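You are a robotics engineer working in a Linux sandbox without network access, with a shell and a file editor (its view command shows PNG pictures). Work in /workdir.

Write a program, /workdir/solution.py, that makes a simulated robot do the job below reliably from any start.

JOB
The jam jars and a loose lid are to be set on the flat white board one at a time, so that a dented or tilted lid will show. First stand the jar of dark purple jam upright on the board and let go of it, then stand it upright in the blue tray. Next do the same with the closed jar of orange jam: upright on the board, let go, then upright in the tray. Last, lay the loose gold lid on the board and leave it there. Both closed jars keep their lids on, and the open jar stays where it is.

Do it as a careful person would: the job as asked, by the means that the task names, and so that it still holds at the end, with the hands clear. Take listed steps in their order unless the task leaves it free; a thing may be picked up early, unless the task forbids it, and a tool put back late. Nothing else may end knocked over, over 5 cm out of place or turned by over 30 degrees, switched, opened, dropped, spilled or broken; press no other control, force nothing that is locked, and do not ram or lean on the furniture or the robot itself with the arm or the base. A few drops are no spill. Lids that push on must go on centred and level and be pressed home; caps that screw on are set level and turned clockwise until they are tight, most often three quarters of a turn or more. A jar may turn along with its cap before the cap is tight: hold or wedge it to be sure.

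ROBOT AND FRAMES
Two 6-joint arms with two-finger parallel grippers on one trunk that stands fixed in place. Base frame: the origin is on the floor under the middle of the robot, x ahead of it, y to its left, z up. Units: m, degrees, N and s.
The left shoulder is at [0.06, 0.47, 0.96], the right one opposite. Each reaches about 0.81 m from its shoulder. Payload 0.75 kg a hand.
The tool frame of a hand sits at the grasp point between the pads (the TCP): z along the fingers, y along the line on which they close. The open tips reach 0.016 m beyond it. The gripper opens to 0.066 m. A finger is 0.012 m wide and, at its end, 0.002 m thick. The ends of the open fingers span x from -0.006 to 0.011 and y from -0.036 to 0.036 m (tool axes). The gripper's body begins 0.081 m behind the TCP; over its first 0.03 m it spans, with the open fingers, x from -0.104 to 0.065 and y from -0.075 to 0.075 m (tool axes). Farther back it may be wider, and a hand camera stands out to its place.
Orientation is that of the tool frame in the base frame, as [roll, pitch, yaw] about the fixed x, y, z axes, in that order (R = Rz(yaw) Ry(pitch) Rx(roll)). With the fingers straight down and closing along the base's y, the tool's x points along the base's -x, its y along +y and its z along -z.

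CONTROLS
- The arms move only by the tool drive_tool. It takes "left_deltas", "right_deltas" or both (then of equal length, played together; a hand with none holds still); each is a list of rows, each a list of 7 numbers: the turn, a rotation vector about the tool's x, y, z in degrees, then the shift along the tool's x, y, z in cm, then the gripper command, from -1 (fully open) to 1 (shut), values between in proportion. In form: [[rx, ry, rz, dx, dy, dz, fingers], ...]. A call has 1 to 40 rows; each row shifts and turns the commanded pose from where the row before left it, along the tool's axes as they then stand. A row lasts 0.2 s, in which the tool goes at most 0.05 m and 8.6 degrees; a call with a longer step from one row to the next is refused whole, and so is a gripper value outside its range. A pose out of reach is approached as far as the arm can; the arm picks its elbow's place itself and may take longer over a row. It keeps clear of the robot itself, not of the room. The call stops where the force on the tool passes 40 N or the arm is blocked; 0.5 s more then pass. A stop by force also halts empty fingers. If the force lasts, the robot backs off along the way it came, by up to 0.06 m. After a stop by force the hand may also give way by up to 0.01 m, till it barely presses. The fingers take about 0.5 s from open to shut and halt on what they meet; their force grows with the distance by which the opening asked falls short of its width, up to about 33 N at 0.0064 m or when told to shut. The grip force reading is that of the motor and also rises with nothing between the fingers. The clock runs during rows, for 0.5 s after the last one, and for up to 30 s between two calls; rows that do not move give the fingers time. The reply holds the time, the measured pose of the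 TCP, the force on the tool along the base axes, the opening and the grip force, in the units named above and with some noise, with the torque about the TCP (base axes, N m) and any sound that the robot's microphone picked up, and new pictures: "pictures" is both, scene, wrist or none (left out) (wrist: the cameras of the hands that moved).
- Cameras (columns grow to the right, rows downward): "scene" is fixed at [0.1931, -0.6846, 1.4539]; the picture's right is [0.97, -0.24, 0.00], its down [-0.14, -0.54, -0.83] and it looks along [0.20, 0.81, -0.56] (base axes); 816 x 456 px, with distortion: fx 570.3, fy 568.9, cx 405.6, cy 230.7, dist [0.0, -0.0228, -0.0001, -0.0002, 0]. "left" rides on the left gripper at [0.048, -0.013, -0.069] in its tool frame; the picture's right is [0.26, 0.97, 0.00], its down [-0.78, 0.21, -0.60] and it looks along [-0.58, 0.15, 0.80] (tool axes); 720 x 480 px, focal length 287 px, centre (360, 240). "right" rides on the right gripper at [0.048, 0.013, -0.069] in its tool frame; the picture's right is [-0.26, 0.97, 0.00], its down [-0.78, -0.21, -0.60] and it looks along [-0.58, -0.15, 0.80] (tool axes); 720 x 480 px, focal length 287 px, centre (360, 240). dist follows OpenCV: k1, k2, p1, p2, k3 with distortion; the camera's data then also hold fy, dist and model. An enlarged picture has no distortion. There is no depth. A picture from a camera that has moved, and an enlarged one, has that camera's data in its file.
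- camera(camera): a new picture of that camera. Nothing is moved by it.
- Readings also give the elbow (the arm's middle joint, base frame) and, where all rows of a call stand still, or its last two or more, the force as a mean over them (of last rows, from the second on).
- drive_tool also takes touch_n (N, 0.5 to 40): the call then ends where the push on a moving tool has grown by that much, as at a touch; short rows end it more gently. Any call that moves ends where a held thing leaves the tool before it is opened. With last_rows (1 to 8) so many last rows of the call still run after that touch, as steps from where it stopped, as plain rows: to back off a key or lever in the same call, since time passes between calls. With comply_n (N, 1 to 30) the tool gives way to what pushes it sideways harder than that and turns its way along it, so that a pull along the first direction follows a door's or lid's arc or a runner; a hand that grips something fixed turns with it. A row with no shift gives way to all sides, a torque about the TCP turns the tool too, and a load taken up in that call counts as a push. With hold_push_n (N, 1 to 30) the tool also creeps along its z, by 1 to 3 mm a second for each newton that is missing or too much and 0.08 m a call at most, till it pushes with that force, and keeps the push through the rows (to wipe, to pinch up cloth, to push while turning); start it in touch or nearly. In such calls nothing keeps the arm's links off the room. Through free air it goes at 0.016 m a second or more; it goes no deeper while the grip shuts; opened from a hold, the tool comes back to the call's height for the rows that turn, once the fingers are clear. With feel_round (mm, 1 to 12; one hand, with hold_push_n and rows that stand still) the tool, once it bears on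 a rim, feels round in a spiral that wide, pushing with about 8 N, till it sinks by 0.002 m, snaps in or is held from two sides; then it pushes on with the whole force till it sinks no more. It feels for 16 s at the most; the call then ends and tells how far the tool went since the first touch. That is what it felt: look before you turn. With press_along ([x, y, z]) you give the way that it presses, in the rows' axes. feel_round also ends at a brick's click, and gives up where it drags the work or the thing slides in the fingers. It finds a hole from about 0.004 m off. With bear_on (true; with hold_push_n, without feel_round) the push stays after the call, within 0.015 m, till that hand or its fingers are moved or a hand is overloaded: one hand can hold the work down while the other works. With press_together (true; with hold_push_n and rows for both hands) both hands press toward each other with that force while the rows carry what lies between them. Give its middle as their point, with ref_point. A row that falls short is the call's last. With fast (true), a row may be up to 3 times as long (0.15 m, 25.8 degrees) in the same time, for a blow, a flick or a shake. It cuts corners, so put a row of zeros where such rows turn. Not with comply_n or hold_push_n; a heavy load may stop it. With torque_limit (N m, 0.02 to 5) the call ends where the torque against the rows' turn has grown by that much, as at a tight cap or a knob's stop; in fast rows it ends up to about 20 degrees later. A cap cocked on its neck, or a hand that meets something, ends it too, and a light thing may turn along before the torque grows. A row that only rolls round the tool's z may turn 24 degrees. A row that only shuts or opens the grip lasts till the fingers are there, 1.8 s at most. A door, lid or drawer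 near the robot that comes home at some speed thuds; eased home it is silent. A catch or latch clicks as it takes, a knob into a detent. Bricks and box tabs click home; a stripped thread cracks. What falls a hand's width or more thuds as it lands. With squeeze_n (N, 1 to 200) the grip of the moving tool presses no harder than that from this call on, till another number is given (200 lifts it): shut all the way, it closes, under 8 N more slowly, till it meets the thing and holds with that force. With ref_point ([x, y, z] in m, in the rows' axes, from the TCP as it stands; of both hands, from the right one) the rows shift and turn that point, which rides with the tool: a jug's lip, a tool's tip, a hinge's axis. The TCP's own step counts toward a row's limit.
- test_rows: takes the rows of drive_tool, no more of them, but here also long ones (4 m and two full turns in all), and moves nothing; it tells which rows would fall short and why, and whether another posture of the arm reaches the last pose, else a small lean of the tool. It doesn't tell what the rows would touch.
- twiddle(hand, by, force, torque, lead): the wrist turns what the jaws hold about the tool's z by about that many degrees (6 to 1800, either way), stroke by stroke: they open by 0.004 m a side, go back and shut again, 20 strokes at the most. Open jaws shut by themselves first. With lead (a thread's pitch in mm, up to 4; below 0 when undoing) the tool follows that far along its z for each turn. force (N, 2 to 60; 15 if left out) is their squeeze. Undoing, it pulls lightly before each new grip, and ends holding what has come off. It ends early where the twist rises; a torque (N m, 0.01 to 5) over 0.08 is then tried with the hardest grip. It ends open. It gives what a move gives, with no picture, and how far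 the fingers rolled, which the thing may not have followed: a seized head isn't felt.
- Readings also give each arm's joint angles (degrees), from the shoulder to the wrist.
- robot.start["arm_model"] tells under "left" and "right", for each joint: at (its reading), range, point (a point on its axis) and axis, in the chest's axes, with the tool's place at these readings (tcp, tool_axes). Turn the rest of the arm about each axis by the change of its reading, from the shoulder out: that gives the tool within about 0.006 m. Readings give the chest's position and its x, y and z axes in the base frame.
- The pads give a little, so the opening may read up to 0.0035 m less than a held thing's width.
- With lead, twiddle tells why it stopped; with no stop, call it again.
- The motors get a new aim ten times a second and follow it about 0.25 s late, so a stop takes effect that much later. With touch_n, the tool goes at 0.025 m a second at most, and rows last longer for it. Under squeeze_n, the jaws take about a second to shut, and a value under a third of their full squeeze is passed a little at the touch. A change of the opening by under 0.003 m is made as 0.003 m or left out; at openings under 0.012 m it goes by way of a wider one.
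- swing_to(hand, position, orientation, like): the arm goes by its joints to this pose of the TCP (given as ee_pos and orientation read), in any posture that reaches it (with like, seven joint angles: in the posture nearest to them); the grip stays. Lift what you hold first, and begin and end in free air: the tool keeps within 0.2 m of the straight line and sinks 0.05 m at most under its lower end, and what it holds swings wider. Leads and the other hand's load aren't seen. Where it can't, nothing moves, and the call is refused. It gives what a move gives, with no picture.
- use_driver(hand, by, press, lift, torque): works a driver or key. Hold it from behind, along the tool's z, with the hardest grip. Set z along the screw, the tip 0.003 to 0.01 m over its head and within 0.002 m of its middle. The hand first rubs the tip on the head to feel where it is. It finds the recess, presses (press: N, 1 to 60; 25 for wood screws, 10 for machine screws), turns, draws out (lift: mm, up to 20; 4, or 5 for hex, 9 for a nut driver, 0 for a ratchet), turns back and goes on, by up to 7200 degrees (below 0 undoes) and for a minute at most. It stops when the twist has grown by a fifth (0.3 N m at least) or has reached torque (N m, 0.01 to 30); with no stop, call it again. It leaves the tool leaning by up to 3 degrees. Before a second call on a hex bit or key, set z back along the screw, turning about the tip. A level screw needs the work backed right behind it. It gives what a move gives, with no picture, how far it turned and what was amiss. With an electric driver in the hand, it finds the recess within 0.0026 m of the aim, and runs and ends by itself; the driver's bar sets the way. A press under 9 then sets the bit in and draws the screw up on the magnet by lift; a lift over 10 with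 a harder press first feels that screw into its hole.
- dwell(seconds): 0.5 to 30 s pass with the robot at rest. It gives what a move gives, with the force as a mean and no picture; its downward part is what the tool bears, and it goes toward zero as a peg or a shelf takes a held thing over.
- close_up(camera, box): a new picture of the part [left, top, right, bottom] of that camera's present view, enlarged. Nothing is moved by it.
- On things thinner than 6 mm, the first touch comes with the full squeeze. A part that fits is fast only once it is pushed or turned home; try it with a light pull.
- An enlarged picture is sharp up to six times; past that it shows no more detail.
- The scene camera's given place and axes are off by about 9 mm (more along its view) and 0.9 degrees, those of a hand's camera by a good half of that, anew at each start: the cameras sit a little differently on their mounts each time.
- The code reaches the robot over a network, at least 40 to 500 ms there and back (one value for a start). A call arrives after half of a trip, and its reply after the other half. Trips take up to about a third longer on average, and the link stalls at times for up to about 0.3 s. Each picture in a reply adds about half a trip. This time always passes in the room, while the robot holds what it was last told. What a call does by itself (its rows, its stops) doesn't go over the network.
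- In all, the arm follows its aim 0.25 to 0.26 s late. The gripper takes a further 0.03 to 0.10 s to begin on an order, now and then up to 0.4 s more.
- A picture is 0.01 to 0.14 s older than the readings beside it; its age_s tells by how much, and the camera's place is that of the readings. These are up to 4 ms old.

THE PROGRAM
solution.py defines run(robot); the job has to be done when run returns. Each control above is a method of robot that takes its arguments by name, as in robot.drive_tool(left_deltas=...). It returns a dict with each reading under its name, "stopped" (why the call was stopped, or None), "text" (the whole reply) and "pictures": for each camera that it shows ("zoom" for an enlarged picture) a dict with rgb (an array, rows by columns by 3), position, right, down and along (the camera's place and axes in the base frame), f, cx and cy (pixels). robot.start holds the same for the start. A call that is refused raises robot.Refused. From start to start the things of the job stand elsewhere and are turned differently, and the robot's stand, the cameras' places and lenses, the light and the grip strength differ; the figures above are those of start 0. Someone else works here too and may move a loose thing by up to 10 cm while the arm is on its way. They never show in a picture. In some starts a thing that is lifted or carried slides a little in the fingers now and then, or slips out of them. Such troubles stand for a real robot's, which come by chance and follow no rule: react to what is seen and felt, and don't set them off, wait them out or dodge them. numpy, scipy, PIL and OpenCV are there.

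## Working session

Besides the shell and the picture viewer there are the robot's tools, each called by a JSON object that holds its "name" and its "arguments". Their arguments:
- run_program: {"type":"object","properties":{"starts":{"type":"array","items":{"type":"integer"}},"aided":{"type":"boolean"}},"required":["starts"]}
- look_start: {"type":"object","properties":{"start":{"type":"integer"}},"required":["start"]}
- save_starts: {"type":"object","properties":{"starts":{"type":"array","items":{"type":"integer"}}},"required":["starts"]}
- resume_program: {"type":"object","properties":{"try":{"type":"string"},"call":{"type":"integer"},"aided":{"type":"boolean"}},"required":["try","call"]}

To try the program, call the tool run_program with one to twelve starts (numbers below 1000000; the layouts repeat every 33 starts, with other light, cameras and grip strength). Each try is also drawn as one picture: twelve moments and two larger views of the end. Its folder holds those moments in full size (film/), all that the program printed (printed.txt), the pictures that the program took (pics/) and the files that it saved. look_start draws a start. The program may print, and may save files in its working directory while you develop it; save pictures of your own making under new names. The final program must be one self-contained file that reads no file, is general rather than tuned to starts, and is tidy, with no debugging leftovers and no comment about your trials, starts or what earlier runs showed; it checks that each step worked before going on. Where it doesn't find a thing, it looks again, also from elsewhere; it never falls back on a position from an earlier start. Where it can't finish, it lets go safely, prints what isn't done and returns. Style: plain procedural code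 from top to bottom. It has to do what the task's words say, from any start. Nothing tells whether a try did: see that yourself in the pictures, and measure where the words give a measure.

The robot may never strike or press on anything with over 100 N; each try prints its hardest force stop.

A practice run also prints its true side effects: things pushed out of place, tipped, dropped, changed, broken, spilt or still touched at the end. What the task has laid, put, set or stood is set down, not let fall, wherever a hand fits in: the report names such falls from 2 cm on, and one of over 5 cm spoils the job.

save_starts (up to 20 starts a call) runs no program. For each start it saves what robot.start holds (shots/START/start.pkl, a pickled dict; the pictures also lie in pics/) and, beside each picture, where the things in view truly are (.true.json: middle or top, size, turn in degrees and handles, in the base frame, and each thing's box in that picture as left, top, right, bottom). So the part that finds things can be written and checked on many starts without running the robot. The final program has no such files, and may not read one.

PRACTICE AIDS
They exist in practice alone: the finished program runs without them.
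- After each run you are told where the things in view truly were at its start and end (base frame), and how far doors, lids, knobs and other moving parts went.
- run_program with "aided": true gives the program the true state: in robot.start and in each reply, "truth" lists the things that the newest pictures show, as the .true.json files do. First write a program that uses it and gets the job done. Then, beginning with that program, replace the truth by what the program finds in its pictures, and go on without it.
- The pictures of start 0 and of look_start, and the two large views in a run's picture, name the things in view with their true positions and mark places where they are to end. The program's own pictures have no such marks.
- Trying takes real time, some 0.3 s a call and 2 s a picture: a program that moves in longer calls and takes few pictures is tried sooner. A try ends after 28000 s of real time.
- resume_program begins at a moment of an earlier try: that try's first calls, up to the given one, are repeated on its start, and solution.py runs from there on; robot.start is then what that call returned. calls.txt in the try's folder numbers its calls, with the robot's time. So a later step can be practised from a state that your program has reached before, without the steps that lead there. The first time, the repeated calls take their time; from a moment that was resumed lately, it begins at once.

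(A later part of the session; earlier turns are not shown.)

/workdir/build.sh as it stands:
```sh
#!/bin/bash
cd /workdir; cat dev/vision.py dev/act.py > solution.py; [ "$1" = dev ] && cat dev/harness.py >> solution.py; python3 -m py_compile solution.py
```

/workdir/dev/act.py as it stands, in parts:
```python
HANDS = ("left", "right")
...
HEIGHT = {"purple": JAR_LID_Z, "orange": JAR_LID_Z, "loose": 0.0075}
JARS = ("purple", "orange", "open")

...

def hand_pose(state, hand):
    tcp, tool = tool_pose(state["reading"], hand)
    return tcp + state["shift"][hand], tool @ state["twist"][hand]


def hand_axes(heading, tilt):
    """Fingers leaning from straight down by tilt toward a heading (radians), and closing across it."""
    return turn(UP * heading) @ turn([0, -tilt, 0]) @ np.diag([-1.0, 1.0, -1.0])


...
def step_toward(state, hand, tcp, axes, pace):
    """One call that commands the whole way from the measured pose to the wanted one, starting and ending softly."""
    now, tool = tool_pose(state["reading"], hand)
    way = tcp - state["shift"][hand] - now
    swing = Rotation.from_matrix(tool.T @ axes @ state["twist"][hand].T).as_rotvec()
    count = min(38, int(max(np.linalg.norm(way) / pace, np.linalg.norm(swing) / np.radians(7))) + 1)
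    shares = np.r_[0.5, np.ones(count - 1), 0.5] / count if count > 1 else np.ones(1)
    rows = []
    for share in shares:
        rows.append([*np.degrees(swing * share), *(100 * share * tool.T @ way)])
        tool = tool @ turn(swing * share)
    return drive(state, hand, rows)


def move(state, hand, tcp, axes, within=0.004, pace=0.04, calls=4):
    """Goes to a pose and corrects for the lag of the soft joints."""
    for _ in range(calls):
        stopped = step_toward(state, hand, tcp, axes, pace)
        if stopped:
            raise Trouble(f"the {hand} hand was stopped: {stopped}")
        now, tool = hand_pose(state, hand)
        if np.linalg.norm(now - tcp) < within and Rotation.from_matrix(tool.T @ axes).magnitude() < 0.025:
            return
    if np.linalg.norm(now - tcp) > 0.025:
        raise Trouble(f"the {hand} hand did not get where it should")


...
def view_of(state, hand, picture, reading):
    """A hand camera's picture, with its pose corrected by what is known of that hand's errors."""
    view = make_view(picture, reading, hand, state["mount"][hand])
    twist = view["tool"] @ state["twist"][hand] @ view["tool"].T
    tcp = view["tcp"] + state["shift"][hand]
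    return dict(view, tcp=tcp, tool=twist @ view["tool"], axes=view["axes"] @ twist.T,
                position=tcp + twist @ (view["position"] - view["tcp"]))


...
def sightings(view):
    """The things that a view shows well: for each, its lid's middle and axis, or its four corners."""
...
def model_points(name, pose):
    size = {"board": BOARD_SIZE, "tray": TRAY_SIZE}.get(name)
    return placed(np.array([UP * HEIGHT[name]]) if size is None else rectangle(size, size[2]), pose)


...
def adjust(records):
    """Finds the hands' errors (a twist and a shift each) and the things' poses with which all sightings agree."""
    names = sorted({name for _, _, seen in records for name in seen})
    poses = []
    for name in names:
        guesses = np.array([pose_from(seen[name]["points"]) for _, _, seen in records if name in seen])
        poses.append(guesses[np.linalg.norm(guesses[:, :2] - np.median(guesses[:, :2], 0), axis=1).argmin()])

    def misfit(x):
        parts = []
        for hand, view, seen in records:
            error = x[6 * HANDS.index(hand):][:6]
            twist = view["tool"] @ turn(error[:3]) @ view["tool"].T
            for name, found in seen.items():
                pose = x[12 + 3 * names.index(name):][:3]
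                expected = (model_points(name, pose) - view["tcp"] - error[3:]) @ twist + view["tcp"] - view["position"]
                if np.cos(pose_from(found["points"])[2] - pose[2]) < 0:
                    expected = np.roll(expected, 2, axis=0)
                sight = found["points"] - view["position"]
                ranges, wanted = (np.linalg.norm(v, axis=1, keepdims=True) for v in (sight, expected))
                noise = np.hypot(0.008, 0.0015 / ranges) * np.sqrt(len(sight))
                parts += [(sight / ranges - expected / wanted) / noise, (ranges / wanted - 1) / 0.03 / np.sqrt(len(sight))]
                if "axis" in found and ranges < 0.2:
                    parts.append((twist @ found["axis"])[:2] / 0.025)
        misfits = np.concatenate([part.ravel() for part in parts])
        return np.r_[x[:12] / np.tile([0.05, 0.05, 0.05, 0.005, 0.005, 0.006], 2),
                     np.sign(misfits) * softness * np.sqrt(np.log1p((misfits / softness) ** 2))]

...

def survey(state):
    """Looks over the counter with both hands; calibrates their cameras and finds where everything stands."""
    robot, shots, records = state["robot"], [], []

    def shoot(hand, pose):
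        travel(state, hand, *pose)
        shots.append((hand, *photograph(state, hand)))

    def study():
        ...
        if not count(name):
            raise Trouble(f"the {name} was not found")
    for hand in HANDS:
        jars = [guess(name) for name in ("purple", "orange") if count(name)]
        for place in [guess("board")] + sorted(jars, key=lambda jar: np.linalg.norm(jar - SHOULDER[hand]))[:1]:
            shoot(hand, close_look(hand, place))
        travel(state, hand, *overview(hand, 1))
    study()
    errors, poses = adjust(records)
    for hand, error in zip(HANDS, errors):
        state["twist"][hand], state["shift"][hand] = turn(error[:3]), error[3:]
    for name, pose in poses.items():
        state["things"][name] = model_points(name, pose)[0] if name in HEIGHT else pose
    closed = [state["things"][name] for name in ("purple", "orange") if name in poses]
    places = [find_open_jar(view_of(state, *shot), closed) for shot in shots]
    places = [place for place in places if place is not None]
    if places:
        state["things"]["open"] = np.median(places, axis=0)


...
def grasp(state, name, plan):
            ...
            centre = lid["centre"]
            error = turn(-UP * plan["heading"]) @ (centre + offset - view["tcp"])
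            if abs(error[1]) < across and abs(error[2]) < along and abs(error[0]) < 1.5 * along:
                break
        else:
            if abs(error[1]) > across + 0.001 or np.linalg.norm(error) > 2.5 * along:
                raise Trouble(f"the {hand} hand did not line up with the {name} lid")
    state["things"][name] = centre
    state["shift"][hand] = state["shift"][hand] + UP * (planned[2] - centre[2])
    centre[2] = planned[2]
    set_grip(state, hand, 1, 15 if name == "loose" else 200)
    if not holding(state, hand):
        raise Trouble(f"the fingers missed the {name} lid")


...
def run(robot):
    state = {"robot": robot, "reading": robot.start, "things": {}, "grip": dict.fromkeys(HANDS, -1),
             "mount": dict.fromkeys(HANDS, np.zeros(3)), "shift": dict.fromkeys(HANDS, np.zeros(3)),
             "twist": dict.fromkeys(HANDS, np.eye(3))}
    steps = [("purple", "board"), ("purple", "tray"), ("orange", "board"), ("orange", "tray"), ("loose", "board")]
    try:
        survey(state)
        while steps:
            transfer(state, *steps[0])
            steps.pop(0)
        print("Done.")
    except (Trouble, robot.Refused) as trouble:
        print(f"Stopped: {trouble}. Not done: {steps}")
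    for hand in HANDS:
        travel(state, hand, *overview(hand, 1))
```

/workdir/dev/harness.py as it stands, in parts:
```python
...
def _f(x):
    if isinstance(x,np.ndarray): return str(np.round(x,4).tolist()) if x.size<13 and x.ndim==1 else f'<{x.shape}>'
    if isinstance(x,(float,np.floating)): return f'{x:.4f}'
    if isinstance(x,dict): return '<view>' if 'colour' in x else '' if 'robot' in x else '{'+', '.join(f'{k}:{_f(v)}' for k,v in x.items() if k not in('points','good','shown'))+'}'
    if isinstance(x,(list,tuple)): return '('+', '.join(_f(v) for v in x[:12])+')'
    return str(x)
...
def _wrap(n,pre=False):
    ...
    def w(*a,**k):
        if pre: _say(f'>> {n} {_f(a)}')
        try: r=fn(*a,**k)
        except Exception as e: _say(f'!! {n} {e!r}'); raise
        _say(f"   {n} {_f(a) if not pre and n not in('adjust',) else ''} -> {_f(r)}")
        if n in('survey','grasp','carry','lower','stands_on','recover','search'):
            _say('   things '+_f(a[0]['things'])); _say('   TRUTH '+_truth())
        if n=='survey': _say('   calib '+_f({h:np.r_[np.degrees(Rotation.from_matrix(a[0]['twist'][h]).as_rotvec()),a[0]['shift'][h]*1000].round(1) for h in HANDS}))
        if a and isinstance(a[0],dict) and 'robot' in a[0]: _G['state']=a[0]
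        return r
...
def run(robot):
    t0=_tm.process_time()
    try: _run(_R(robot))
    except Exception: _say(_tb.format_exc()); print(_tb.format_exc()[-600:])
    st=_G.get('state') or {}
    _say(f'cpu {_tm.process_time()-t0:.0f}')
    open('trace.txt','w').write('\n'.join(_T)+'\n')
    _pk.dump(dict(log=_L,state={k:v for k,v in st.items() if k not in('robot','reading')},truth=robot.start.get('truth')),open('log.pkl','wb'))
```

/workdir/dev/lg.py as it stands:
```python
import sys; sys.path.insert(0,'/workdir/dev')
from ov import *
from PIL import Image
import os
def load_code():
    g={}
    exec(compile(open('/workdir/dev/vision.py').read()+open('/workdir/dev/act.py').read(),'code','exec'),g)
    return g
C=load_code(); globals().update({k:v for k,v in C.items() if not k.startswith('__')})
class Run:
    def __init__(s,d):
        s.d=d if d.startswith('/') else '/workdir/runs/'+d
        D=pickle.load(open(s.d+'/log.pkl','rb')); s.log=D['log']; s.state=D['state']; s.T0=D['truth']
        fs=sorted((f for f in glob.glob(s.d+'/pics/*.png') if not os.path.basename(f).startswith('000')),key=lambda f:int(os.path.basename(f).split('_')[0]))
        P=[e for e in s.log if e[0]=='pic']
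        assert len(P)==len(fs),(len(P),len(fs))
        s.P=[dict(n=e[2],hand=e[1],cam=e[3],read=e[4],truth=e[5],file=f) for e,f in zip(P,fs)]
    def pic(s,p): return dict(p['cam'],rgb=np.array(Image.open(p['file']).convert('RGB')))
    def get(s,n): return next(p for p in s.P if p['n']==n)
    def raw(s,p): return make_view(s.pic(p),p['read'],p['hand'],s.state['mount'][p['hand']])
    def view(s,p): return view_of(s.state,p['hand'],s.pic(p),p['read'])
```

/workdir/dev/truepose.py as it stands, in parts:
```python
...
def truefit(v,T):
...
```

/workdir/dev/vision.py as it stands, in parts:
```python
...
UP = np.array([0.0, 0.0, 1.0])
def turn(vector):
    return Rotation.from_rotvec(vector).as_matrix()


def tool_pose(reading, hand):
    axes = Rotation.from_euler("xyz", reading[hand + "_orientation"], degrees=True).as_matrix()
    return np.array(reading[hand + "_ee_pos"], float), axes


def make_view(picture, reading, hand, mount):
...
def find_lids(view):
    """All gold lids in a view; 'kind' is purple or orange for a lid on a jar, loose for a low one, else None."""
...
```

```bash
cd /workdir && cat > /tmp/c.py <<'EOF'
import sys,time; sys.path.insert(0,'/workdir/dev')
from lg import *
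from truepose import truefit
R=Run('004_start1')
for p in R.P:
    if p['hand']!='right' or p['n']>265: continue
    v=R.raw(p); f=truefit(v,p['truth'])
    if f: 
        x,sd,q,k,w=f
        if sd[:3].max()<0.004 and q>0.5: print(p['n'],k.ljust(5),'dp',np.round(x[:3]*1000,0),'tool',np.round(v['tool'].T@x[:3]*1000,0),'rot base',np.round(np.degrees(x[3:]),1),'tool',np.round(np.degrees(v['tool'].T@x[3:]),1),'sd',np.round(sd[:3].max()*1000,1),round(q,2),np.round(p['read']['right_joint angles']).astype(int))
D=pickle.load(open('dev/true.pkl','rb'))
for s,h,tag,x,sd,rd in D:
    if s==1 and h=='right':
        T=tool_pose(rd,h)[1]; print(tag,'dp',np.round(x[:3]*1000,0),'tool',np.round(T.T@x[:3]*1000,0),'rot base',np.round(np.degrees(x[3:]),1),'tool',np.round(np.degrees(T.T@x[3:]),1),np.round(rd['right_joint angles']).astype(int))
d=pickle.load(open('shots/1/start.pkl','rb')); print(d['arm_model']['right'])
EOF
python3 /tmp/c.py
```

```text
10 tll   dp [4. 6. 0.] tool [-4.  6. -0.] rot base [-1.3 -3.8 -3.6] tool [ 1.3 -3.8  3.6] sd 2.4 0.88 [ 54   6   0  56   0 117  54]
13 tll   dp [7. 2. 3.] tool [-8.  1. -2.] rot base [-1.7 -3.4 -3.2] tool [ 2.8 -3.1  2.7] sd 2.1 0.91 [ 43 -18   0  82  -5 106  31]
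25 tll   dp [-1.  7.  6.] tool [-8.  5. -1.] rot base [-0.4 -2.9 -2. ] tool [ 3.4 -1.  -0.1] sd 2.4 0.84 [ 62 -22   0 100  -1  64   0]
28 tll   dp [1. 9. 5.] tool [-9.  3.  1.] rot base [-0. -3. -2.] tool [ 3.3 -1.4  0.1] sd 2.8 0.93 [ 67 -22   0 100  -3  68   4]
58 tll   dp [1. 9. 3.] tool [-9.  3.  2.] rot base [-0.  -3.1 -1.9] tool [ 3.4 -1.4  0. ] sd 2.8 0.85 [ 67 -21   0  99  -4  68   4]
213 tlll  dp [-3.  9.  3.] tool [-6.  8.  1.] rot base [-0.6 -2.8  0.5] tool [ 2.  -1.3 -1.8] sd 0.8 0.62 [ 55 -10   0 118  -3  39   4]
220 tlll  dp [-3.  9.  2.] tool [-5.  7.  1.] rot base [-1.  -2.8  0.4] tool [ 2.2 -1.  -1.9] sd 0.7 0.67 [ 49 -10   0 119   1  37  -3]
231 tlll  dp [3. 5. 5.] tool [-8.  0. -1.] rot base [-0.3 -3.4 -2.5] tool [ 3.8 -1.8  0.8] sd 2.5 0.8 [ 58 -36   0 107  -4  79   6]
238 tlll  dp [-3.  9.  3.] tool [-6.  8.  1.] rot base [-0.5 -2.9  0.4] tool [ 1.9 -1.4 -1.8] sd 0.7 0.65 [ 55 -10   0 118  -4  38   5]
245 tlll  dp [-3.  9.  2.] tool [-6.  7.  1.] rot base [-1.  -2.8  0.4] tool [ 2.2 -1.  -1.8] sd 0.7 0.68 [ 49 -10   0 119   1  38  -3]
253 tll   dp [-5.  9.  2.] tool [-5.  9.  1.] rot base [-0.8 -2.3  0.8] tool [ 1.5 -0.8 -1.9] sd 0.5 0.69 [ 48   1   0 116   2  31  -5]
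257 tll   dp [-5. 10.  1.] tool [-4. 10.  1.] rot base [-0.8 -2.3  0.9] tool [ 1.5 -0.9 -2. ] sd 0.4 0.7 [ 49   4   0 113   2  30  -5]
s1 dp [2. 7. 2.] tool [-2.  7. -2.] rot base [-1.5 -3.8 -4.1] tool [ 1.5 -3.8  4.1] [ 53   9   0  50   0 121  53]
B1 dp [-2. 11. -1.] tool [-8.  7.  4.] rot base [-0.9 -3.8 -2.9] tool [ 4.5 -1.   1.4] [62 33  0 44  0 83  0]
B2 dp [ -5. -12.  -1.] tool [11. -2. -8.] rot base [ 1.3 -2.6  3. ] tool [-0.6 -2.4 -3.4] [62 17  0 90  0 33  0]
O1 dp [-7.  7.  6.] tool [-5. 10. -4.] rot base [-0.8 -2.4  0.3] tool [ 1.6 -0.9 -1.8] [ 50 -15   0 123   0  32   0]
O2 dp [-9.  9.  4.] tool [-4. 13. -2.] rot base [-0.3 -1.9  0.8] tool [ 0.7 -0.9 -1.6] [ 50  -5   0 123   0  21   0]
O3 dp [-8. 10.  3.] tool [-4. 13. -0.] rot base [-0.5 -2.   0.7] tool [ 1.  -0.9 -1.8] [ 50   2   0 114   0  24   0]
L1 dp [-1.  6.  6.] tool [-5.  5. -5.] rot base [-1.6 -1.8 -0.3] tool [ 2.2 -0.5 -0.7] [ 37  -9   0 125   0  39   0]
L2 dp [-4.  9.  3.] tool [-3.  9. -2.] rot base [-1.6 -2.1  1.4] tool [ 1.7 -0.7 -2.4] [ 37   3   0 125   0  27  -1]
{'at': [60.4, 16.1, 0.0, 67.91, 0.2, 96.6, 60.15], 'range': [[-175.0, 175.0], [-104.0, 70.0], [0.0, 0.0], [2.0, 178.0], [-175.0, 175.0], [-105.0, 126.0], [-175.0, 175.0]], 'point': [[0.06, -0.47, -0.0481], [0.06, -0.47, 0.0], [0.06, -0.47, 0.0], [0.1293, -0.3479, 0.2717], [0.2276, -0.175, 0.2926], [0.2767, -0.0885, 0.3031], [0.2759, -0.0893, 0.1983]], 'axis': [[0.0, 0.0, 1.0], [-0.8695, 0.4939, 0.0], [0.0, 0.0, 0.0], [-0.8695, 0.4939, 0.0], [0.4912, 0.8647, 0.1044], [-0.8697, 0.4936, 0.0034], [-0.0082, -0.0075, -0.9999]], 'slides': [False, False, False, False, False, False, False], 'tcp': [0.2752, -0.09, 0.1033], 'tool_axes': [[-1.0, -0.0039, 0.0074], [-0.0039, 1.0, -0.0074], [-0.0074, -0.0075, -0.9999]]}
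```

```bash
cd /workdir && cat > /tmp/d.py <<'EOF'
import sys,time; sys.path.insert(0,'/workdir/dev')
from lg import *
D=pickle.load(open('dev/true.pkl','rb'))
def jac(model,rd,h):
    q=np.radians(np.array(rd[h+'_joint angles'])-model['at']); P=np.array(model['point']); A=np.array(model['axis']); tcp=np.array(model['tcp'])
    P=np.r_[P,[tcp]]
    for j in range(7):
        Rj=turn(A[j]*q[j]); P[j+1:]=(P[j+1:]-P[j])@Rj.T+P[j]; A[j+1:]=A[j+1:]@Rj.T
    J=np.c_[np.cross(A,P[7]-P[:7]),A].T
    return J[:,[0,1,3,4,5,6]],P,A
np.set_printoptions(linewidth=200,suppress=True)
res={}
for s in (1,2,3,4,5,7):
    st=pickle.load(open(f'shots/{s}/start.pkl','rb'))
    for h in HANDS:
        rows=[d for d in D if d[0]==s and d[1]==h]
        Js=[jac(st['arm_model'][h],d[5],h)[0] for d in rows]; Ts=[tool_pose(d[5],h)[1] for d in rows]
        y=np.concatenate([d[3] for d in rows]); W=1/np.concatenate([np.hypot(d[4],[.001]*3+[.004]*3) for d in rows])
        Z=np.zeros((3,3));I=np.eye(3)
        blocks={'joint':(np.concatenate(Js),[.03]*6),'shift':(np.concatenate([np.r_[I,Z] for T in Ts]),[.006]*3),'tshift':(np.concatenate([np.r_[T,Z] for T in Ts]),[.006]*3),'twist':(np.concatenate([np.r_[Z,T] for T in Ts]),[.05]*3),'btwist':(np.concatenate([np.r_[Z,I] for T in Ts]),[.05]*3)}
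        for m in ('shift twist','tshift twist','joint','joint twist','joint shift','joint tshift','joint shift twist','joint tshift twist'):
            A=np.hstack([blocks[b][0] for b in m.split()]); pr=np.concatenate([blocks[b][1] for b in m.split()])
            w=W.copy()
            for it in range(5):
                x=np.linalg.lstsq(np.r_[A*w[:,None],np.diag(1/pr)],np.r_[y*w,0*pr],rcond=None)[0]; r=(A@x-y); w=W/np.sqrt(1+(r*W/2)**2)
            res.setdefault(m,[]).append(r.reshape(-1,6))
            if m in('joint','joint twist'): print(s,h,len(rows),m.ljust(12),np.degrees(x).round(1),np.median(np.abs(r.reshape(-1,6)*[1e3,1e3,1e3,57,57,57]),0).round(1))
for m,r in res.items():
    r=np.concatenate(r)*[1e3,1e3,1e3,57,57,57]; print(m.ljust(20),np.median(np.abs(r),0).round(2),np.percentile(np.abs(r),85,axis=0).round(2))
EOF
python3 /tmp/d.py
```

```text
1 left 4 joint        [-0.6 -0.6  0.3  1.7  0.2 -2.1] [0.6 0.4 0.8 0.2 0.2 0.1]
1 left 4 joint twist  [-0.6 -0.6  0.3  1.5  0.1 -0.5  0.3  0.2  1.5] [0.3 0.6 0.9 0.2 0.2 0.1]
1 right 8 joint        [ 2.3 -0.1 -0.  -4.8 -0.9  4.1] [1.4 0.7 1.9 0.3 0.2 0.4]
1 right 8 joint twist  [ 2.3 -0.3  0.4 -4.5 -1.8  1.1  0.6  0.7  3. ] [1.1 0.5 2.2 0.1 0.2 0.2]
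2 left 5 joint        [ 0.1 -0.3 -0.1  0.1  0.3  0.6] [1.3 0.5 0.5 0.3 0.1 0.1]
2 left 5 joint twist  [ 0.2 -0.6  0.4  0.1 -0.5  0.2 -0.2  0.7 -0.5] [0.9 0.5 0.3 0.2 0.1 0.1]
2 right 7 joint        [ 0.8  0.1 -0.5 -2.1  1.   1. ] [0.6 1.2 0.7 0.2 0.1 0.2]
2 right 7 joint twist  [ 0.9 -0.1 -0.  -2.4  0.2  0.3 -0.2  0.6  0.9] [0.4 1.2 1.1 0.1 0.1 0.1]
3 left 5 joint        [-0.1 -0.8  0.6  1.  -0.7 -0.6] [1.6 1.2 1.6 0.2 0.2 0.2]
3 left 5 joint twist  [ 0.  -1.   0.9  0.8 -1.2 -0.1  0.2  0.6  0.3] [1.2 1.1 2.1 0.1 0.2 0. ]
3 right 6 joint        [-0.8 -0.2 -0.6  1.1  2.3  2.6] [0.7 1.9 1.2 0.1 0.4 0.5]
3 right 6 joint twist  [-0.6 -0.4  0.1  0.4  1.   0.9 -0.6  1.   2.4] [0.8 1.6 1.2 0.1 0.3 0.2]
4 left 5 joint        [-1.1 -1.   0.7  2.4 -0.2  2.4] [0.3 1.7 0.8 0.2 0.2 0.3]
4 left 5 joint twist  [-1.2 -1.   0.7  3.  -0.4  0.6 -0.6  0.1 -1.6] [0.3 2.  0.9 0.1 0.1 0.1]
4 right 5 joint        [ 0.3 -1.   0.5  0.3 -0.3  0.4] [1.5 0.3 2.  0.2 0.3 0.3]
4 right 5 joint twist  [ 0.4 -0.6 -0.5 -0.1  1.4  0.2 -0.2 -1.2  0.6] [1.4 0.4 1.4 0.1 0.2 0.3]
5 left 4 joint        [ 0.1  0.3 -0.5 -1.9  1.6  0.8] [0.8 0.8 0.5 0.1 0.1 0.3]
5 left 4 joint twist  [ 0.2  0.1  0.2 -2.4  0.3  0.3  0.3  0.9 -0.9] [0.6 0.6 0.6 0.1 0.  0.2]
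5 right 8 joint        [ 0.3  0.8 -1.1 -1.6  2.  -0.9] [0.5 0.9 1.  0.3 0.3 0.2]
5 right 8 joint twist  [ 0.3  0.6 -0.7 -1.9  1.3 -0.2 -0.4  0.6 -0.5] [0.2 0.9 1.  0.2 0.2 0.2]
7 left 5 joint        [ 0.8 -2.   2.  -0.4 -2.8 -1.7] [1.  0.9 1.9 0.2 0.1 0.3]
7 left 5 joint twist  [ 0.7 -1.9  1.9  0.1 -2.7 -0.5 -0.7 -0.1  1.5] [0.9 1.1 2.  0.  0.1 0.2]
7 right 7 joint        [-0.5  0.4 -1.1  1.1  2.   1.1] [1.1 0.7 1.3 0.3 0.4 0.4]
7 right 7 joint twist  [-0.2 -0.  -0.1 -0.4  0.1  0.7 -1.1  1.4  1.9] [0.9 0.4 0.6 0.3 0.3 0.3]
shift twist          [1.04 1.04 0.97 0.19 0.18 0.4 ] [1.96 2.29 2.79 0.53 0.51 1.23]
tshift twist         [0.91 0.89 1.01 0.19 0.18 0.4 ] [2.06 2.65 3.03 0.53 0.51 1.23]
joint                [0.89 0.75 0.99 0.2  0.17 0.29] [1.98 2.81 2.93 0.39 0.48 0.61]
joint twist          [0.66 0.66 0.92 0.14 0.17 0.15] [1.7  2.28 3.02 0.32 0.42 0.4 ]
joint shift          [0.71 0.74 0.67 0.16 0.14 0.21] [1.59 1.94 1.8  0.41 0.39 0.51]
joint tshift         [0.61 0.65 0.86 0.16 0.15 0.2 ] [1.39 1.8  2.31 0.41 0.4  0.49]
joint shift twist    [0.62 0.65 0.55 0.14 0.14 0.15] [1.52 1.83 1.68 0.39 0.37 0.39]
joint tshift twist   [0.66 0.62 0.76 0.14 0.14 0.16] [1.35 1.7  2.26 0.37 0.35 0.41]
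```

```bash
cd /workdir
python3 - <<'EOF'
s=open('dev/act.py').read()
a=s.index('def hand_pose'); b=s.index('def hand_axes')
s=s[:a]+'''def error_map(state, hand, reading):
    """How an arm's errors (its joints' offsets, a shift and a twist) displace and turn the hand in a posture."""
    model = state["arms"][hand]
    points, axes = np.vstack([model["point"], model["tcp"]]), np.array(model["axis"], float)
    for k, angle in enumerate(np.radians(np.subtract(reading[hand + "_joint angles"], model["at"]))):
        swing = turn(axes[k] * angle)
        points[k + 1:] = (points[k + 1:] - points[k]) @ swing.T + points[k]
        axes[k + 1:] = axes[k + 1:] @ swing.T
    joints = np.c_[np.cross(axes, points[-1] - points[:-1]), axes].T
    return np.c_[joints, np.eye(6, 3), np.r_[np.zeros((3, 3)), tool_pose(reading, hand)[1]]]


def hand_pose(state, hand):
    tcp, tool = tool_pose(state["reading"], hand)
    error = error_map(state, hand, state["reading"]) @ state["errors"][hand]
    return tcp + error[:3], turn(error[3:]) @ tool


'''+s[b:]
s=s.replace('''    now, tool = tool_pose(state["reading"], hand)
    way = tcp - state["shift"][hand] - now
    swing = Rotation.from_matrix(tool.T @ axes @ state["twist"][hand].T).as_rotvec()
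''','''    now, tool = hand_pose(state, hand)
    way, swing = tcp - now, Rotation.from_matrix(tool.T @ axes).as_rotvec()
    tool = tool_pose(state["reading"], hand)[1]
''')
s=s.replace('''    twist = view["tool"] @ state["twist"][hand] @ view["tool"].T
    tcp = view["tcp"] + state["shift"][hand]
    return dict(view, tcp=tcp, tool=twist @ view["tool"], axes=view["axes"] @ twist.T,
''','''    mapping = error_map(state, hand, reading)
    error = mapping @ state["errors"][hand]
    tcp, twist = view["tcp"] + error[:3], turn(error[3:])
    return dict(view, tcp=tcp, tool=twist @ view["tool"], axes=view["axes"] @ twist.T, error_map=mapping,
''')
s=s.replace('''    """Finds the hands' errors (a twist and a shift each) and the things' poses with which all sightings agree."""
''','''    """Finds the arms' errors and the things' poses with which all sightings agree."""
''')
s=s.replace('''        parts = []
        for hand, view, seen in records:
            error = x[6 * HANDS.index(hand):][:6]
            twist = view["tool"] @ turn(error[:3]) @ view["tool"].T
            for name, found in seen.items():
                pose = x[12 + 3 * names.index(name):][:3]
                expected = (model_points(name, pose) - view["tcp"] - error[3:]) @ twist''','''        errors, moves = unpack(x)
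        parts = []
        for hand, view, seen in records:
            error = view["error_map"] @ errors[hand]
            twist = turn(error[3:])
            for name, found in seen.items():
                pose = moves[name]
                expected = (model_points(name, pose) - view["tcp"] - error[:3]) @ twist''')
s=s.replace('''    def misfit(x):
        errors, moves = unpack(x)''','''    def unpack(x):
        return dict(zip(HANDS, x[:26].reshape(2, 13) * ERROR_SPREAD)), dict(zip(names, poses + x[26:].reshape(-1, 3) * 0.1))

    def misfit(x):
        errors, moves = unpack(x)''').replace('errors, moves = unpack','errors, places = unpack').replace('pose = moves[name]','pose = places[name]')
a=s.index('        return np.r_[x[:12] / np.tile'); b=s.index('def survey')
s=s[:a]+'''        return np.r_[x, np.sign(misfits) * softness * np.sqrt(np.log1p((misfits / softness) ** 2))]

    x = np.zeros(26 + 3 * len(names))
    for softness in (6, 2):
        x = least_squares(misfit, x, max_nfev=15).x
    return unpack(x)


'''+s[b:]
s=s.replace('''    errors, poses = adjust(records)
    for hand, error in zip(HANDS, errors):
        state["twist"][hand], state["shift"][hand] = turn(error[:3]), error[3:]
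''','''    state["errors"], poses = adjust(records)
''')
s=s.replace('''    state["shift"][hand] = state["shift"][hand] + UP * (planned[2] - centre[2])
''','''    state["errors"][hand][9] += planned[2] - centre[2]
''')
s=s.replace('''"mount": dict.fromkeys(HANDS, np.zeros(3)), "shift": dict.fromkeys(HANDS, np.zeros(3)),
             "twist": dict.fromkeys(HANDS, np.eye(3))}''','''"arms": robot.start["arm_model"], "mount": dict.fromkeys(HANDS, np.zeros(3)), "errors": dict.fromkeys(HANDS, np.zeros(13))}''')
s=s.replace('''JARS = (''','''ERROR_SPREAD = np.r_[np.radians([1.0, 1.0, 0.0, 1.0, 2.2, 2.2, 2.2]), 0.002, 0.002, 0.003, np.radians([0.6, 0.6, 0.6])]
JARS = (''')
open('dev/act.py','w').write(s)
h=open('dev/harness.py').read()
h=h.replace("""_f({h:np.r_[np.degrees(Rotation.from_matrix(a[0]['twist'][h]).as_rotvec()),a[0]['shift'][h]*1000].round(1) for h in HANDS}))""","""str({h:(a[0]['errors'][h]*([57.3]*7+[1e3]*3+[57.3]*3)).round(1).tolist() for h in HANDS})); _G['errors0']={h:a[0]['errors'][h].copy() for h in HANDS}; _G['nsurvey']=len([e for e in _L if e[0]=='pic'])""")
h=h.replace("dict(log=_L,","dict(log=_L,errors0=_G.get('errors0'),nsurvey=_G.get('nsurvey'),")
open('dev/harness.py','w').write(h)
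l=open('dev/lg.py').read()
l=l.replace("s.T0=D['truth']","s.T0=D['truth']; s.ns=D.get('nsurvey',8); s.start=int(d.split('start')[1])\n        s.state.setdefault('arms',None); s.state['arms']=s.state['arms'] or pickle.load(open(f'/workdir/shots/{s.start}/start.pkl','rb'))['arm_model']; s.state['errors']=D.get('errors0') or dict.fromkeys(HANDS,np.zeros(13))")
l=l.replace("return make_view(s.pic(p),p['read'],p['hand'],s.state['mount'][p['hand']])","return view_of(dict(s.state,errors=dict.fromkeys(HANDS,np.zeros(13))),p['hand'],s.pic(p),p['read'])")
open('dev/lg.py','w').write(l)
EOF
cat > /tmp/b.py <<'EOF'
import sys,time; sys.path.insert(0,'/workdir/dev')
from lg import *
np.set_printoptions(linewidth=200,suppress=True)
R=Run('004_start1')
recs=[(p['hand'],R.raw(p),sightings(R.raw(p))) for p in R.P[:8]+[R.P[9],next(p for p in R.P if p['hand']=='right' and p['n']>205)]]
for k in (8,10):
    t=time.time(); e,po=adjust(recs[:k]); print({h:(v*([57.3]*7+[1e3]*3+[57.3]*3)).round(1) for h,v in e.items()},{k:v.round(3) for k,v in po.items()},time.time()-t)
    R.state['errors']=e
    for n in (47,114,261):
        p=min(R.P,key=lambda p:abs(p['n']-n)); print(p['n'],[(l['centre'].round(4),l['axis'].round(3)) for l in find_lids(R.view(p))][:1])
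EOF
python3 /tmp/b.py
```

```text
{'left': array([-0.4, -0.3, -0. , -0.2,  1.3, -0. , -1.6,  0.2,  0.2,  0.4,  0.1,  0.1,  0.1]), 'right': array([ 0.8, -0.1,  0. , -0.1, -3.5, -1.1,  1.9, -0.3, -0.2, -0.4, -0.1, -0.3,  0.1])} {'board': array([0.355, 0.078, 1.829]), 'loose': array([ 0.39 , -0.221,  0.   ]), 'orange': array([ 0.362, -0.107,  0.   ]), 'purple': array([0.388, 0.27 , 0.   ]), 'tray': array([0.601, 0.073, 1.768])} 0.44205141067504883
49 [(array([0.3828, 0.2695, 0.9626]), array([-0.023, -0.001,  1.   ]))]
114 [(array([0.3583, 0.078 , 0.9571]), array([-0.016,  0.016,  1.   ]))]
261 [(array([0.6169, 0.1337, 0.9468]), array([-0.008, -0.018,  1.   ]))]
{'left': array([-0.6, -0.1,  0. , -0.1,  1.4, -0.3, -1.7,  0.4,  0.3,  0.5,  0.2,  0.1,  0.1]), 'right': array([ 1.2, -0. ,  0. ,  0. , -4.2, -1.1,  2.4, -0.4, -0.3, -0.4, -0.1, -0.4,  0.2])} {'board': array([0.357, 0.075, 1.828]), 'loose': array([ 0.393, -0.224, -0.   ]), 'orange': array([ 0.366, -0.111,  0.   ]), 'purple': array([ 0.389,  0.268, -0.   ]), 'tray': array([0.602, 0.072, 1.765])} 0.535689115524292
49 [(array([0.3841, 0.2701, 0.9618]), array([-0.023,  0.003,  1.   ]))]
114 [(array([0.3601, 0.0787, 0.9561]), array([-0.015,  0.019,  1.   ]))]
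261 [(array([0.6133, 0.1363, 0.9457]), array([-0.012, -0.015,  1.   ]))]
```

```bash
cd /workdir && ./build.sh dev
```

```text
(no output)
```

{"name": "run_program", "arguments": {"starts": [1,0,2], "aided": true}}

```text
start 1: the program ran to its end; ended at 510 s after 464 calls; force stops 0; side effects: none; picture: runs/005_start1/film.png
truly, at the start (base frame, m): blueberry jam jar middle [0.386, 0.269, 0.891], turned -12.0 degrees; melamine offcut middle [0.353, 0.079, 0.847], turned -76.0 degrees; hardware kit tray middle [0.597, 0.073, 0.859], turned 101.0 degrees; apricot jam jar middle [0.363, -0.105, 0.891], turned 162.0 degrees; lid middle [0.39, -0.22, 0.847], turned 90.0 degrees; lid middle [0.363, -0.105, 0.939], turned 162.0 degrees; lid middle [0.386, 0.269, 0.939], turned -12.0 degrees; apricot jam jar middle [0.54, -0.235, 0.891], turned -93.0 degrees
truly, at the end (base frame, m): blueberry jam jar middle [0.614, 0.115, 0.895], turned -10.0 degrees; melamine offcut middle [0.336, 0.073, 0.847], turned -77.0 degrees; hardware kit tray middle [0.597, 0.073, 0.859], turned 101.0 degrees; apricot jam jar middle [0.539, 0.037, 0.895], turned -172.0 degrees; lid middle [0.349, 0.086, 0.862], turned 116.0 degrees; fan heater heat dial middle [0.53, 0.585, 1.073], turned to 0.0 degrees (shut 0.0, open 120.0); apricot jam jar middle [0.54, -0.235, 0.891], turned -93.0 degrees
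truly, parts that move: fan heater heat dial turns from 0 (shut) to 120 (open) degrees: 0 at the start, 0 to 0 on the way, 0 at the end; cutlery unit top drawer slides from 0 (shut) to 400 (open) mm: 0 at the start, 0 to 0 on the way, 0 at the end; vanity unit right door turns from 0 (shut) to 100 (open) degrees: 0 at the start, 0 to 0 on the way, 0 at the end; vanity unit left door turns from 0 (shut) to 100 (open) degrees: 0 at the start, 0 to 0 on the way, 0 at the end
Trying again: the loose lid is not where it belongs
Done.

start 0: the program ran to its end; ended at 378 s after 377 calls; force stops 0; side effects: none; picture: runs/005_start0/film.png
truly, at the start (base frame, m): blueberry jam jar middle [0.32, 0.224, 0.891], turned -178.0 degrees; melamine offcut middle [0.38, 0.05, 0.847], turned 90.0 degrees; hardware kit tray middle [0.575, 0.097, 0.859], turned 159.0 degrees; apricot jam jar middle [0.483, -0.132, 0.891], turned -18.0 degrees; lid middle [0.39, -0.22, 0.847], turned 90.0 degrees; lid middle [0.32, 0.224, 0.939], turned -179.0 degrees; lid middle [0.483, -0.132, 0.939], turned -18.0 degrees; apricot jam jar middle [0.557, -0.255, 0.891], turned 164.0 degrees
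truly, at the end (base frame, m): blueberry jam jar middle [0.58, 0.146, 0.895], turned -167.0 degrees; melamine offcut middle [0.371, 0.036, 0.847], turned 90.0 degrees; hardware kit tray middle [0.575, 0.097, 0.859], turned 159.0 degrees; apricot jam jar middle [0.518, 0.044, 0.895], turned 11.0 degrees; lid middle [0.374, 0.04, 0.862], turned 111.0 degrees; fan heater heat dial middle [0.53, 0.585, 1.073], turned to 0.0 degrees (shut 0.0, open 120.0); lid middle [0.58, 0.146, 0.943], turned -167.0 degrees; apricot jam jar middle [0.557, -0.255, 0.891], turned 164.0 degrees; lid middle [0.518, 0.044, 0.943], turned 11.0 degrees
truly, parts that move: fan heater heat dial turns from 0 (shut) to 120 (open) degrees: 0 at the start, 0 to 0 on the way, 0 at the end; cutlery unit top drawer slides from 0 (shut) to 400 (open) mm: 0 at the start, 0 to 0 on the way, 0 at the end; vanity unit right door turns from 0 (shut) to 100 (open) degrees: 0 at the start, 0 to 0 on the way, 0 at the end; vanity unit left door turns from 0 (shut) to 100 (open) degrees: 0 at the start, 0 to 0 on the way, 0 at the end
Done.

start 2: the program ran to its end; ended at 661 s after 571 calls; force stops 8, the hardest at 40 N; side effects: none; picture: runs/005_start2/film.png
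truly, at the start (base frame, m): blueberry jam jar middle [0.44, 0.231, 0.891], turned 73.0 degrees; melamine offcut middle [0.445, 0.1, 0.847], turned -175.0 degrees; hardware kit tray middle [0.673, 0.052, 0.859], turned -9.0 degrees; apricot jam jar middle [0.43, -0.086, 0.891], turned 95.0 degrees; lid middle [0.44, -0.22, 0.847], turned 90.0 degrees; lid middle [0.43, -0.086, 0.939], turned 94.0 degrees; fan heater middle [0.58, 0.65, 0.965], turned -90.0 degrees; fan heater heat dial middle [0.58, 0.585, 1.073], turned to 0.0 degrees (shut 0.0, open 120.0); apricot jam jar middle [0.557, -0.225, 0.891], turned 146.0 degrees; lid middle [0.44, 0.231, 0.939], turned 73.0 degrees
truly, at the end (base frame, m): blueberry jam jar middle [0.641, 0.128, 0.895], turned 73.0 degrees; melamine offcut middle [0.445, 0.1, 0.847], turned -175.0 degrees; hardware kit tray middle [0.668, 0.054, 0.859], turned -8.0 degrees; apricot jam jar middle [0.429, -0.068, 0.891], turned 97.0 degrees; lid middle [0.44, -0.22, 0.847], turned 90.0 degrees; lid middle [0.429, -0.068, 0.939], turned 97.0 degrees; apricot jam jar middle [0.557, -0.225, 0.891], turned 146.0 degrees; fan heater heat dial middle [0.58, 0.585, 1.073], turned to 0.0 degrees (shut 0.0, open 120.0)
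truly, parts that move: fan heater heat dial turns from 0 (shut) to 120 (open) degrees: 0 at the start, 0 to 0 on the way, 0 at the end
Trying again: the left hand was stopped: stopped in row 3 (left hand): the force on the tool passed its limit at 40 N (the readings are from after the stop); the commanded pose is now the measured one
Trying again: the left hand was stopped: stopped in row 2 (left hand): the force on the tool passed its limit at 40 N (the readings are from after the stop); the commanded pose is now the measured one
Trying again: the left hand was stopped: stopped in row 2 (left hand): the force on the tool passed its limit at 40 N (the readings are from after the stop); the commanded pose is now the measured one
Trying again: the left hand was stopped: stopped in row 2 (left hand): the force on the tool passed its limit at 40 N (the readings are from after the stop); the commanded pose is now the measured one
Trying again: the left hand was stopped: stopped in row 2 (left hand): the force on the tool passed its limit at 40 N (the readings are from after the stop); the commanded pose is now the measured one
Trying again: the left hand was stopped: stopped in row 1 (left hand): the force on the tool passed its limit at 40 N (the readings are from after the stop); the commanded pose is now the measured one
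Trying again: the left hand was stopped: stopped in row 1 (left hand): the force on the tool passed its limit at 40 N (the readings are from after the stop); the commanded pose is now the measured one
Trying again: the left hand was stopped: stopped in row 3 (left hand): the force on the tool passed its limit at 40 N (the readings are from after the stop); the commanded pose is now the measured one
Stopped: the orange lid could not be brought to the board. Not done: [('orange', 'board'), ('orange', 'tray'), ('loose', 'board')]
```

```bash
cd /workdir; cat > dev/sm.sh <<'EOF'
#!/bin/bash
# short trace: sm.sh RUN t0 t1
awk -v a=${2:-0} -v b=${3:-9999} '$1>=a && $1<=b' /workdir/runs/$1/trace.txt | grep -v 'camera\|things {\|note_lids\|cmd \[0.0, 0.0, 0.0\] g-\?1 .*XXX' | sed 's/stopped in row.*/STOP/; s/<view>, //; s/  */ /g; s/<(3, 3)>//; s/, /,/g' | cut -c1-${W:-230}
EOF
chmod +x dev/sm.sh; grep -n '>> transfer\|!!' runs/005_start2/trace.txt | cut -c1-80 | head -12; grep 'calib \|TRUTH' runs/005_start2/trace.txt | head -2 | cut -c1-300;  grep 'things' runs/005_start2/trace.txt | head -1
```

```text
57:62.8 >> transfer (, purple, board)
156:126.6 >> transfer (, purple, tray)
244:182.6 !! carry Trouble('the left hand was stopped: stopped in row 3 (left ha
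393:283.1 >> transfer (, orange, board)
443:314.8 !! carry Trouble('the left hand was stopped: stopped in row 2 (left ha
521:369.0 !! carry Trouble('the left hand was stopped: stopped in row 2 (left ha
598:424.1 !! carry Trouble('the left hand was stopped: stopped in row 2 (left ha
686:484.5 !! carry Trouble('the left hand was stopped: stopped in row 2 (left ha
756:533.9 !! carry Trouble('the left hand was stopped: stopped in row 1 (left ha
826:583.4 !! carry Trouble('the left hand was stopped: stopped in row 1 (left ha
901:636.5 !! carry Trouble('the left hand was stopped: stopped in row 3 (left ha
922:652.6 !! transfer Trouble('the orange lid could not be brought to the board'
62.8    TRUTH blu [0.44, 0.231, 0.891] t0 ; mel [0.445, 0.1, 0.847] t0 ; har [0.673, 0.052, 0.859] t0 ; apr [0.43, -0.086, 0.891] t0 ; lid [0.44, -0.22, 0.847] t0 ; lid [0.44, 0.231, 0.939] t0 ; lid [0.43, -0.086, 0.939] t0 ; apr [0.557, -0.225, 0.891] t0
62.8    calib {'left': [0.0, -0.2, 0.0, -0.0, 0.2, -0.1, 0.3, 0.1, 0.3, 0.0, 0.1, 0.0, -0.0], 'right': [0.6, -0.0, 0.0, -0.2, -2.1, 0.5, 0.9, -0.1, -0.3, 0.4, -0.3, 0.0, 0.1]}
62.8    things {board:[0.4455, 0.0982, 0.0752], loose:[0.4382, -0.2224, 0.8465], orange:[0.4286, -0.0892, 0.939], purple:[0.4399, 0.2297, 0.939], tray:[0.6752, 0.0496, 2.9782], open:[0.5543, -0.2289, 0.939]}
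```

View /workdir/runs/005_start2/film.png

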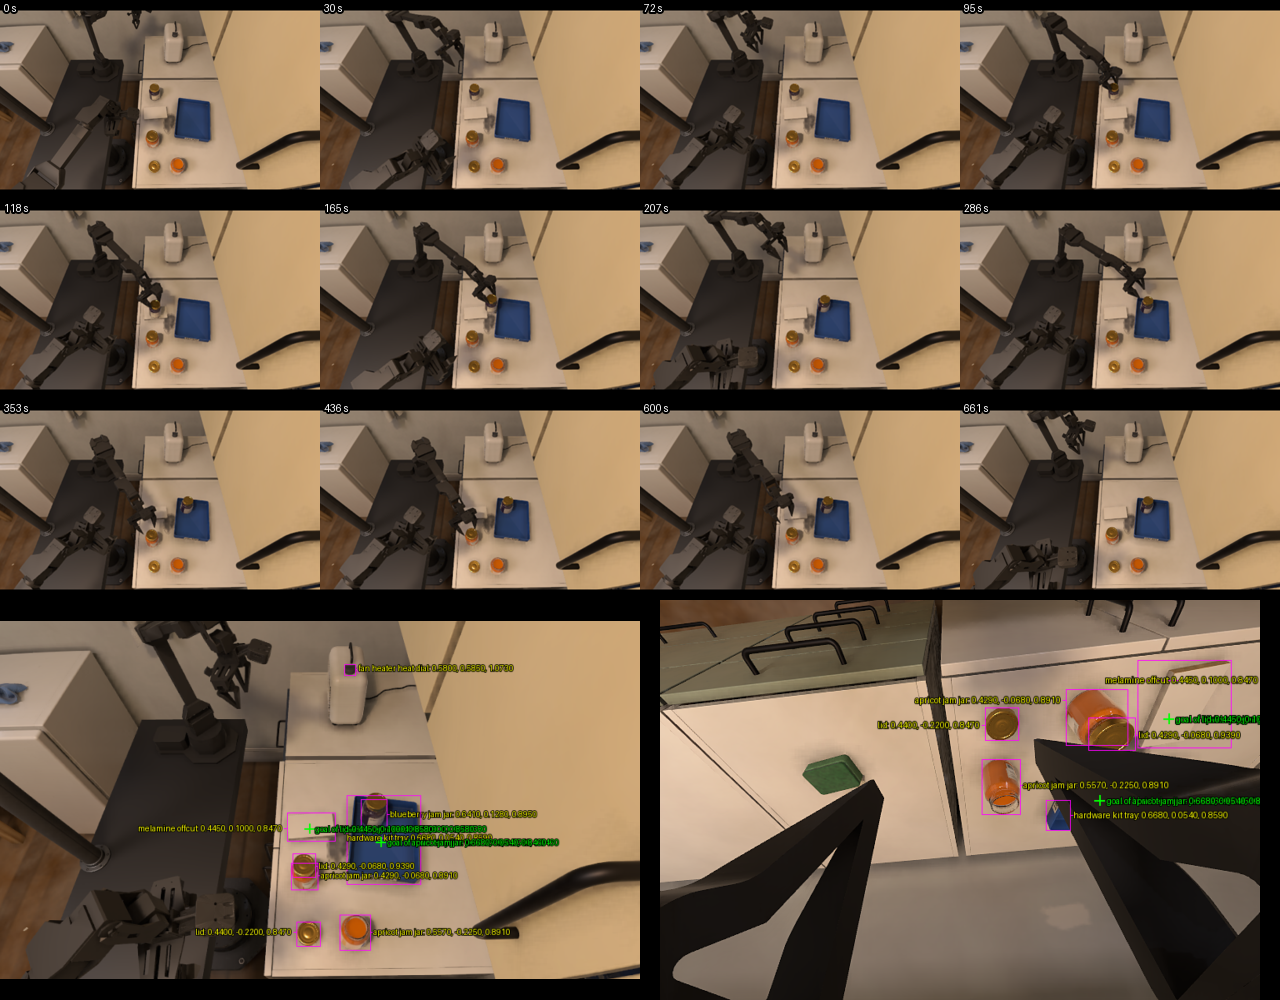

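```bash
cd /workdir && ls -ld --time-style=full-iso runs/005_start*/{solution.py,trace.txt,film.png} | awk '{print $7,$9}'; tail -qn1 runs/005_start*/trace.txt; for d in runs/005_start*; do ls $d/pics/*.png | wc -l; done; ls -l --time-style=full-iso runs/005_start0/pics/*.png | awk '{print $7,$9}' | sed -n '4,14p;50,56p'
```

```text
00:00:00.000000000 runs/005_start0/film.png
21:32:38.969385203 runs/005_start0/solution.py
22:02:18.985178885 runs/005_start0/trace.txt
00:00:00.000000000 runs/005_start1/film.png
21:32:38.880249748 runs/005_start1/solution.py
22:11:14.530394925 runs/005_start1/trace.txt
00:00:00.000000000 runs/005_start2/film.png
21:32:39.343287140 runs/005_start2/solution.py
22:11:28.312172533 runs/005_start2/trace.txt
377.7 cpu 48
509.4 cpu 63
660.7 cpu 53
90
111
109
00:00:00.000000000 runs/005_start0/pics/003_left.png
00:00:00.000000000 runs/005_start0/pics/007_left.png
00:00:00.000000000 runs/005_start0/pics/011_right.png
00:00:00.000000000 runs/005_start0/pics/015_right.png
00:00:00.000000000 runs/005_start0/pics/019_left.png
00:00:00.000000000 runs/005_start0/pics/023_right.png
00:00:00.000000000 runs/005_start0/pics/026_left.png
00:00:00.000000000 runs/005_start0/pics/030_left.png
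00:00:00.000000000 runs/005_start0/pics/033_right.png
00:00:00.000000000 runs/005_start0/pics/038_left.png
00:00:00.000000000 runs/005_start0/pics/044_left.png
00:00:00.000000000 runs/005_start0/pics/228_right.png
00:00:00.000000000 runs/005_start0/pics/231_right.png
00:00:00.000000000 runs/005_start0/pics/234_right.png
00:00:00.000000000 runs/005_start0/pics/240_right.png
00:00:00.000000000 runs/005_start0/pics/242_left.png
00:00:00.000000000 runs/005_start0/pics/246_left.png
00:00:00.000000000 runs/005_start0/pics/249_right.png
```

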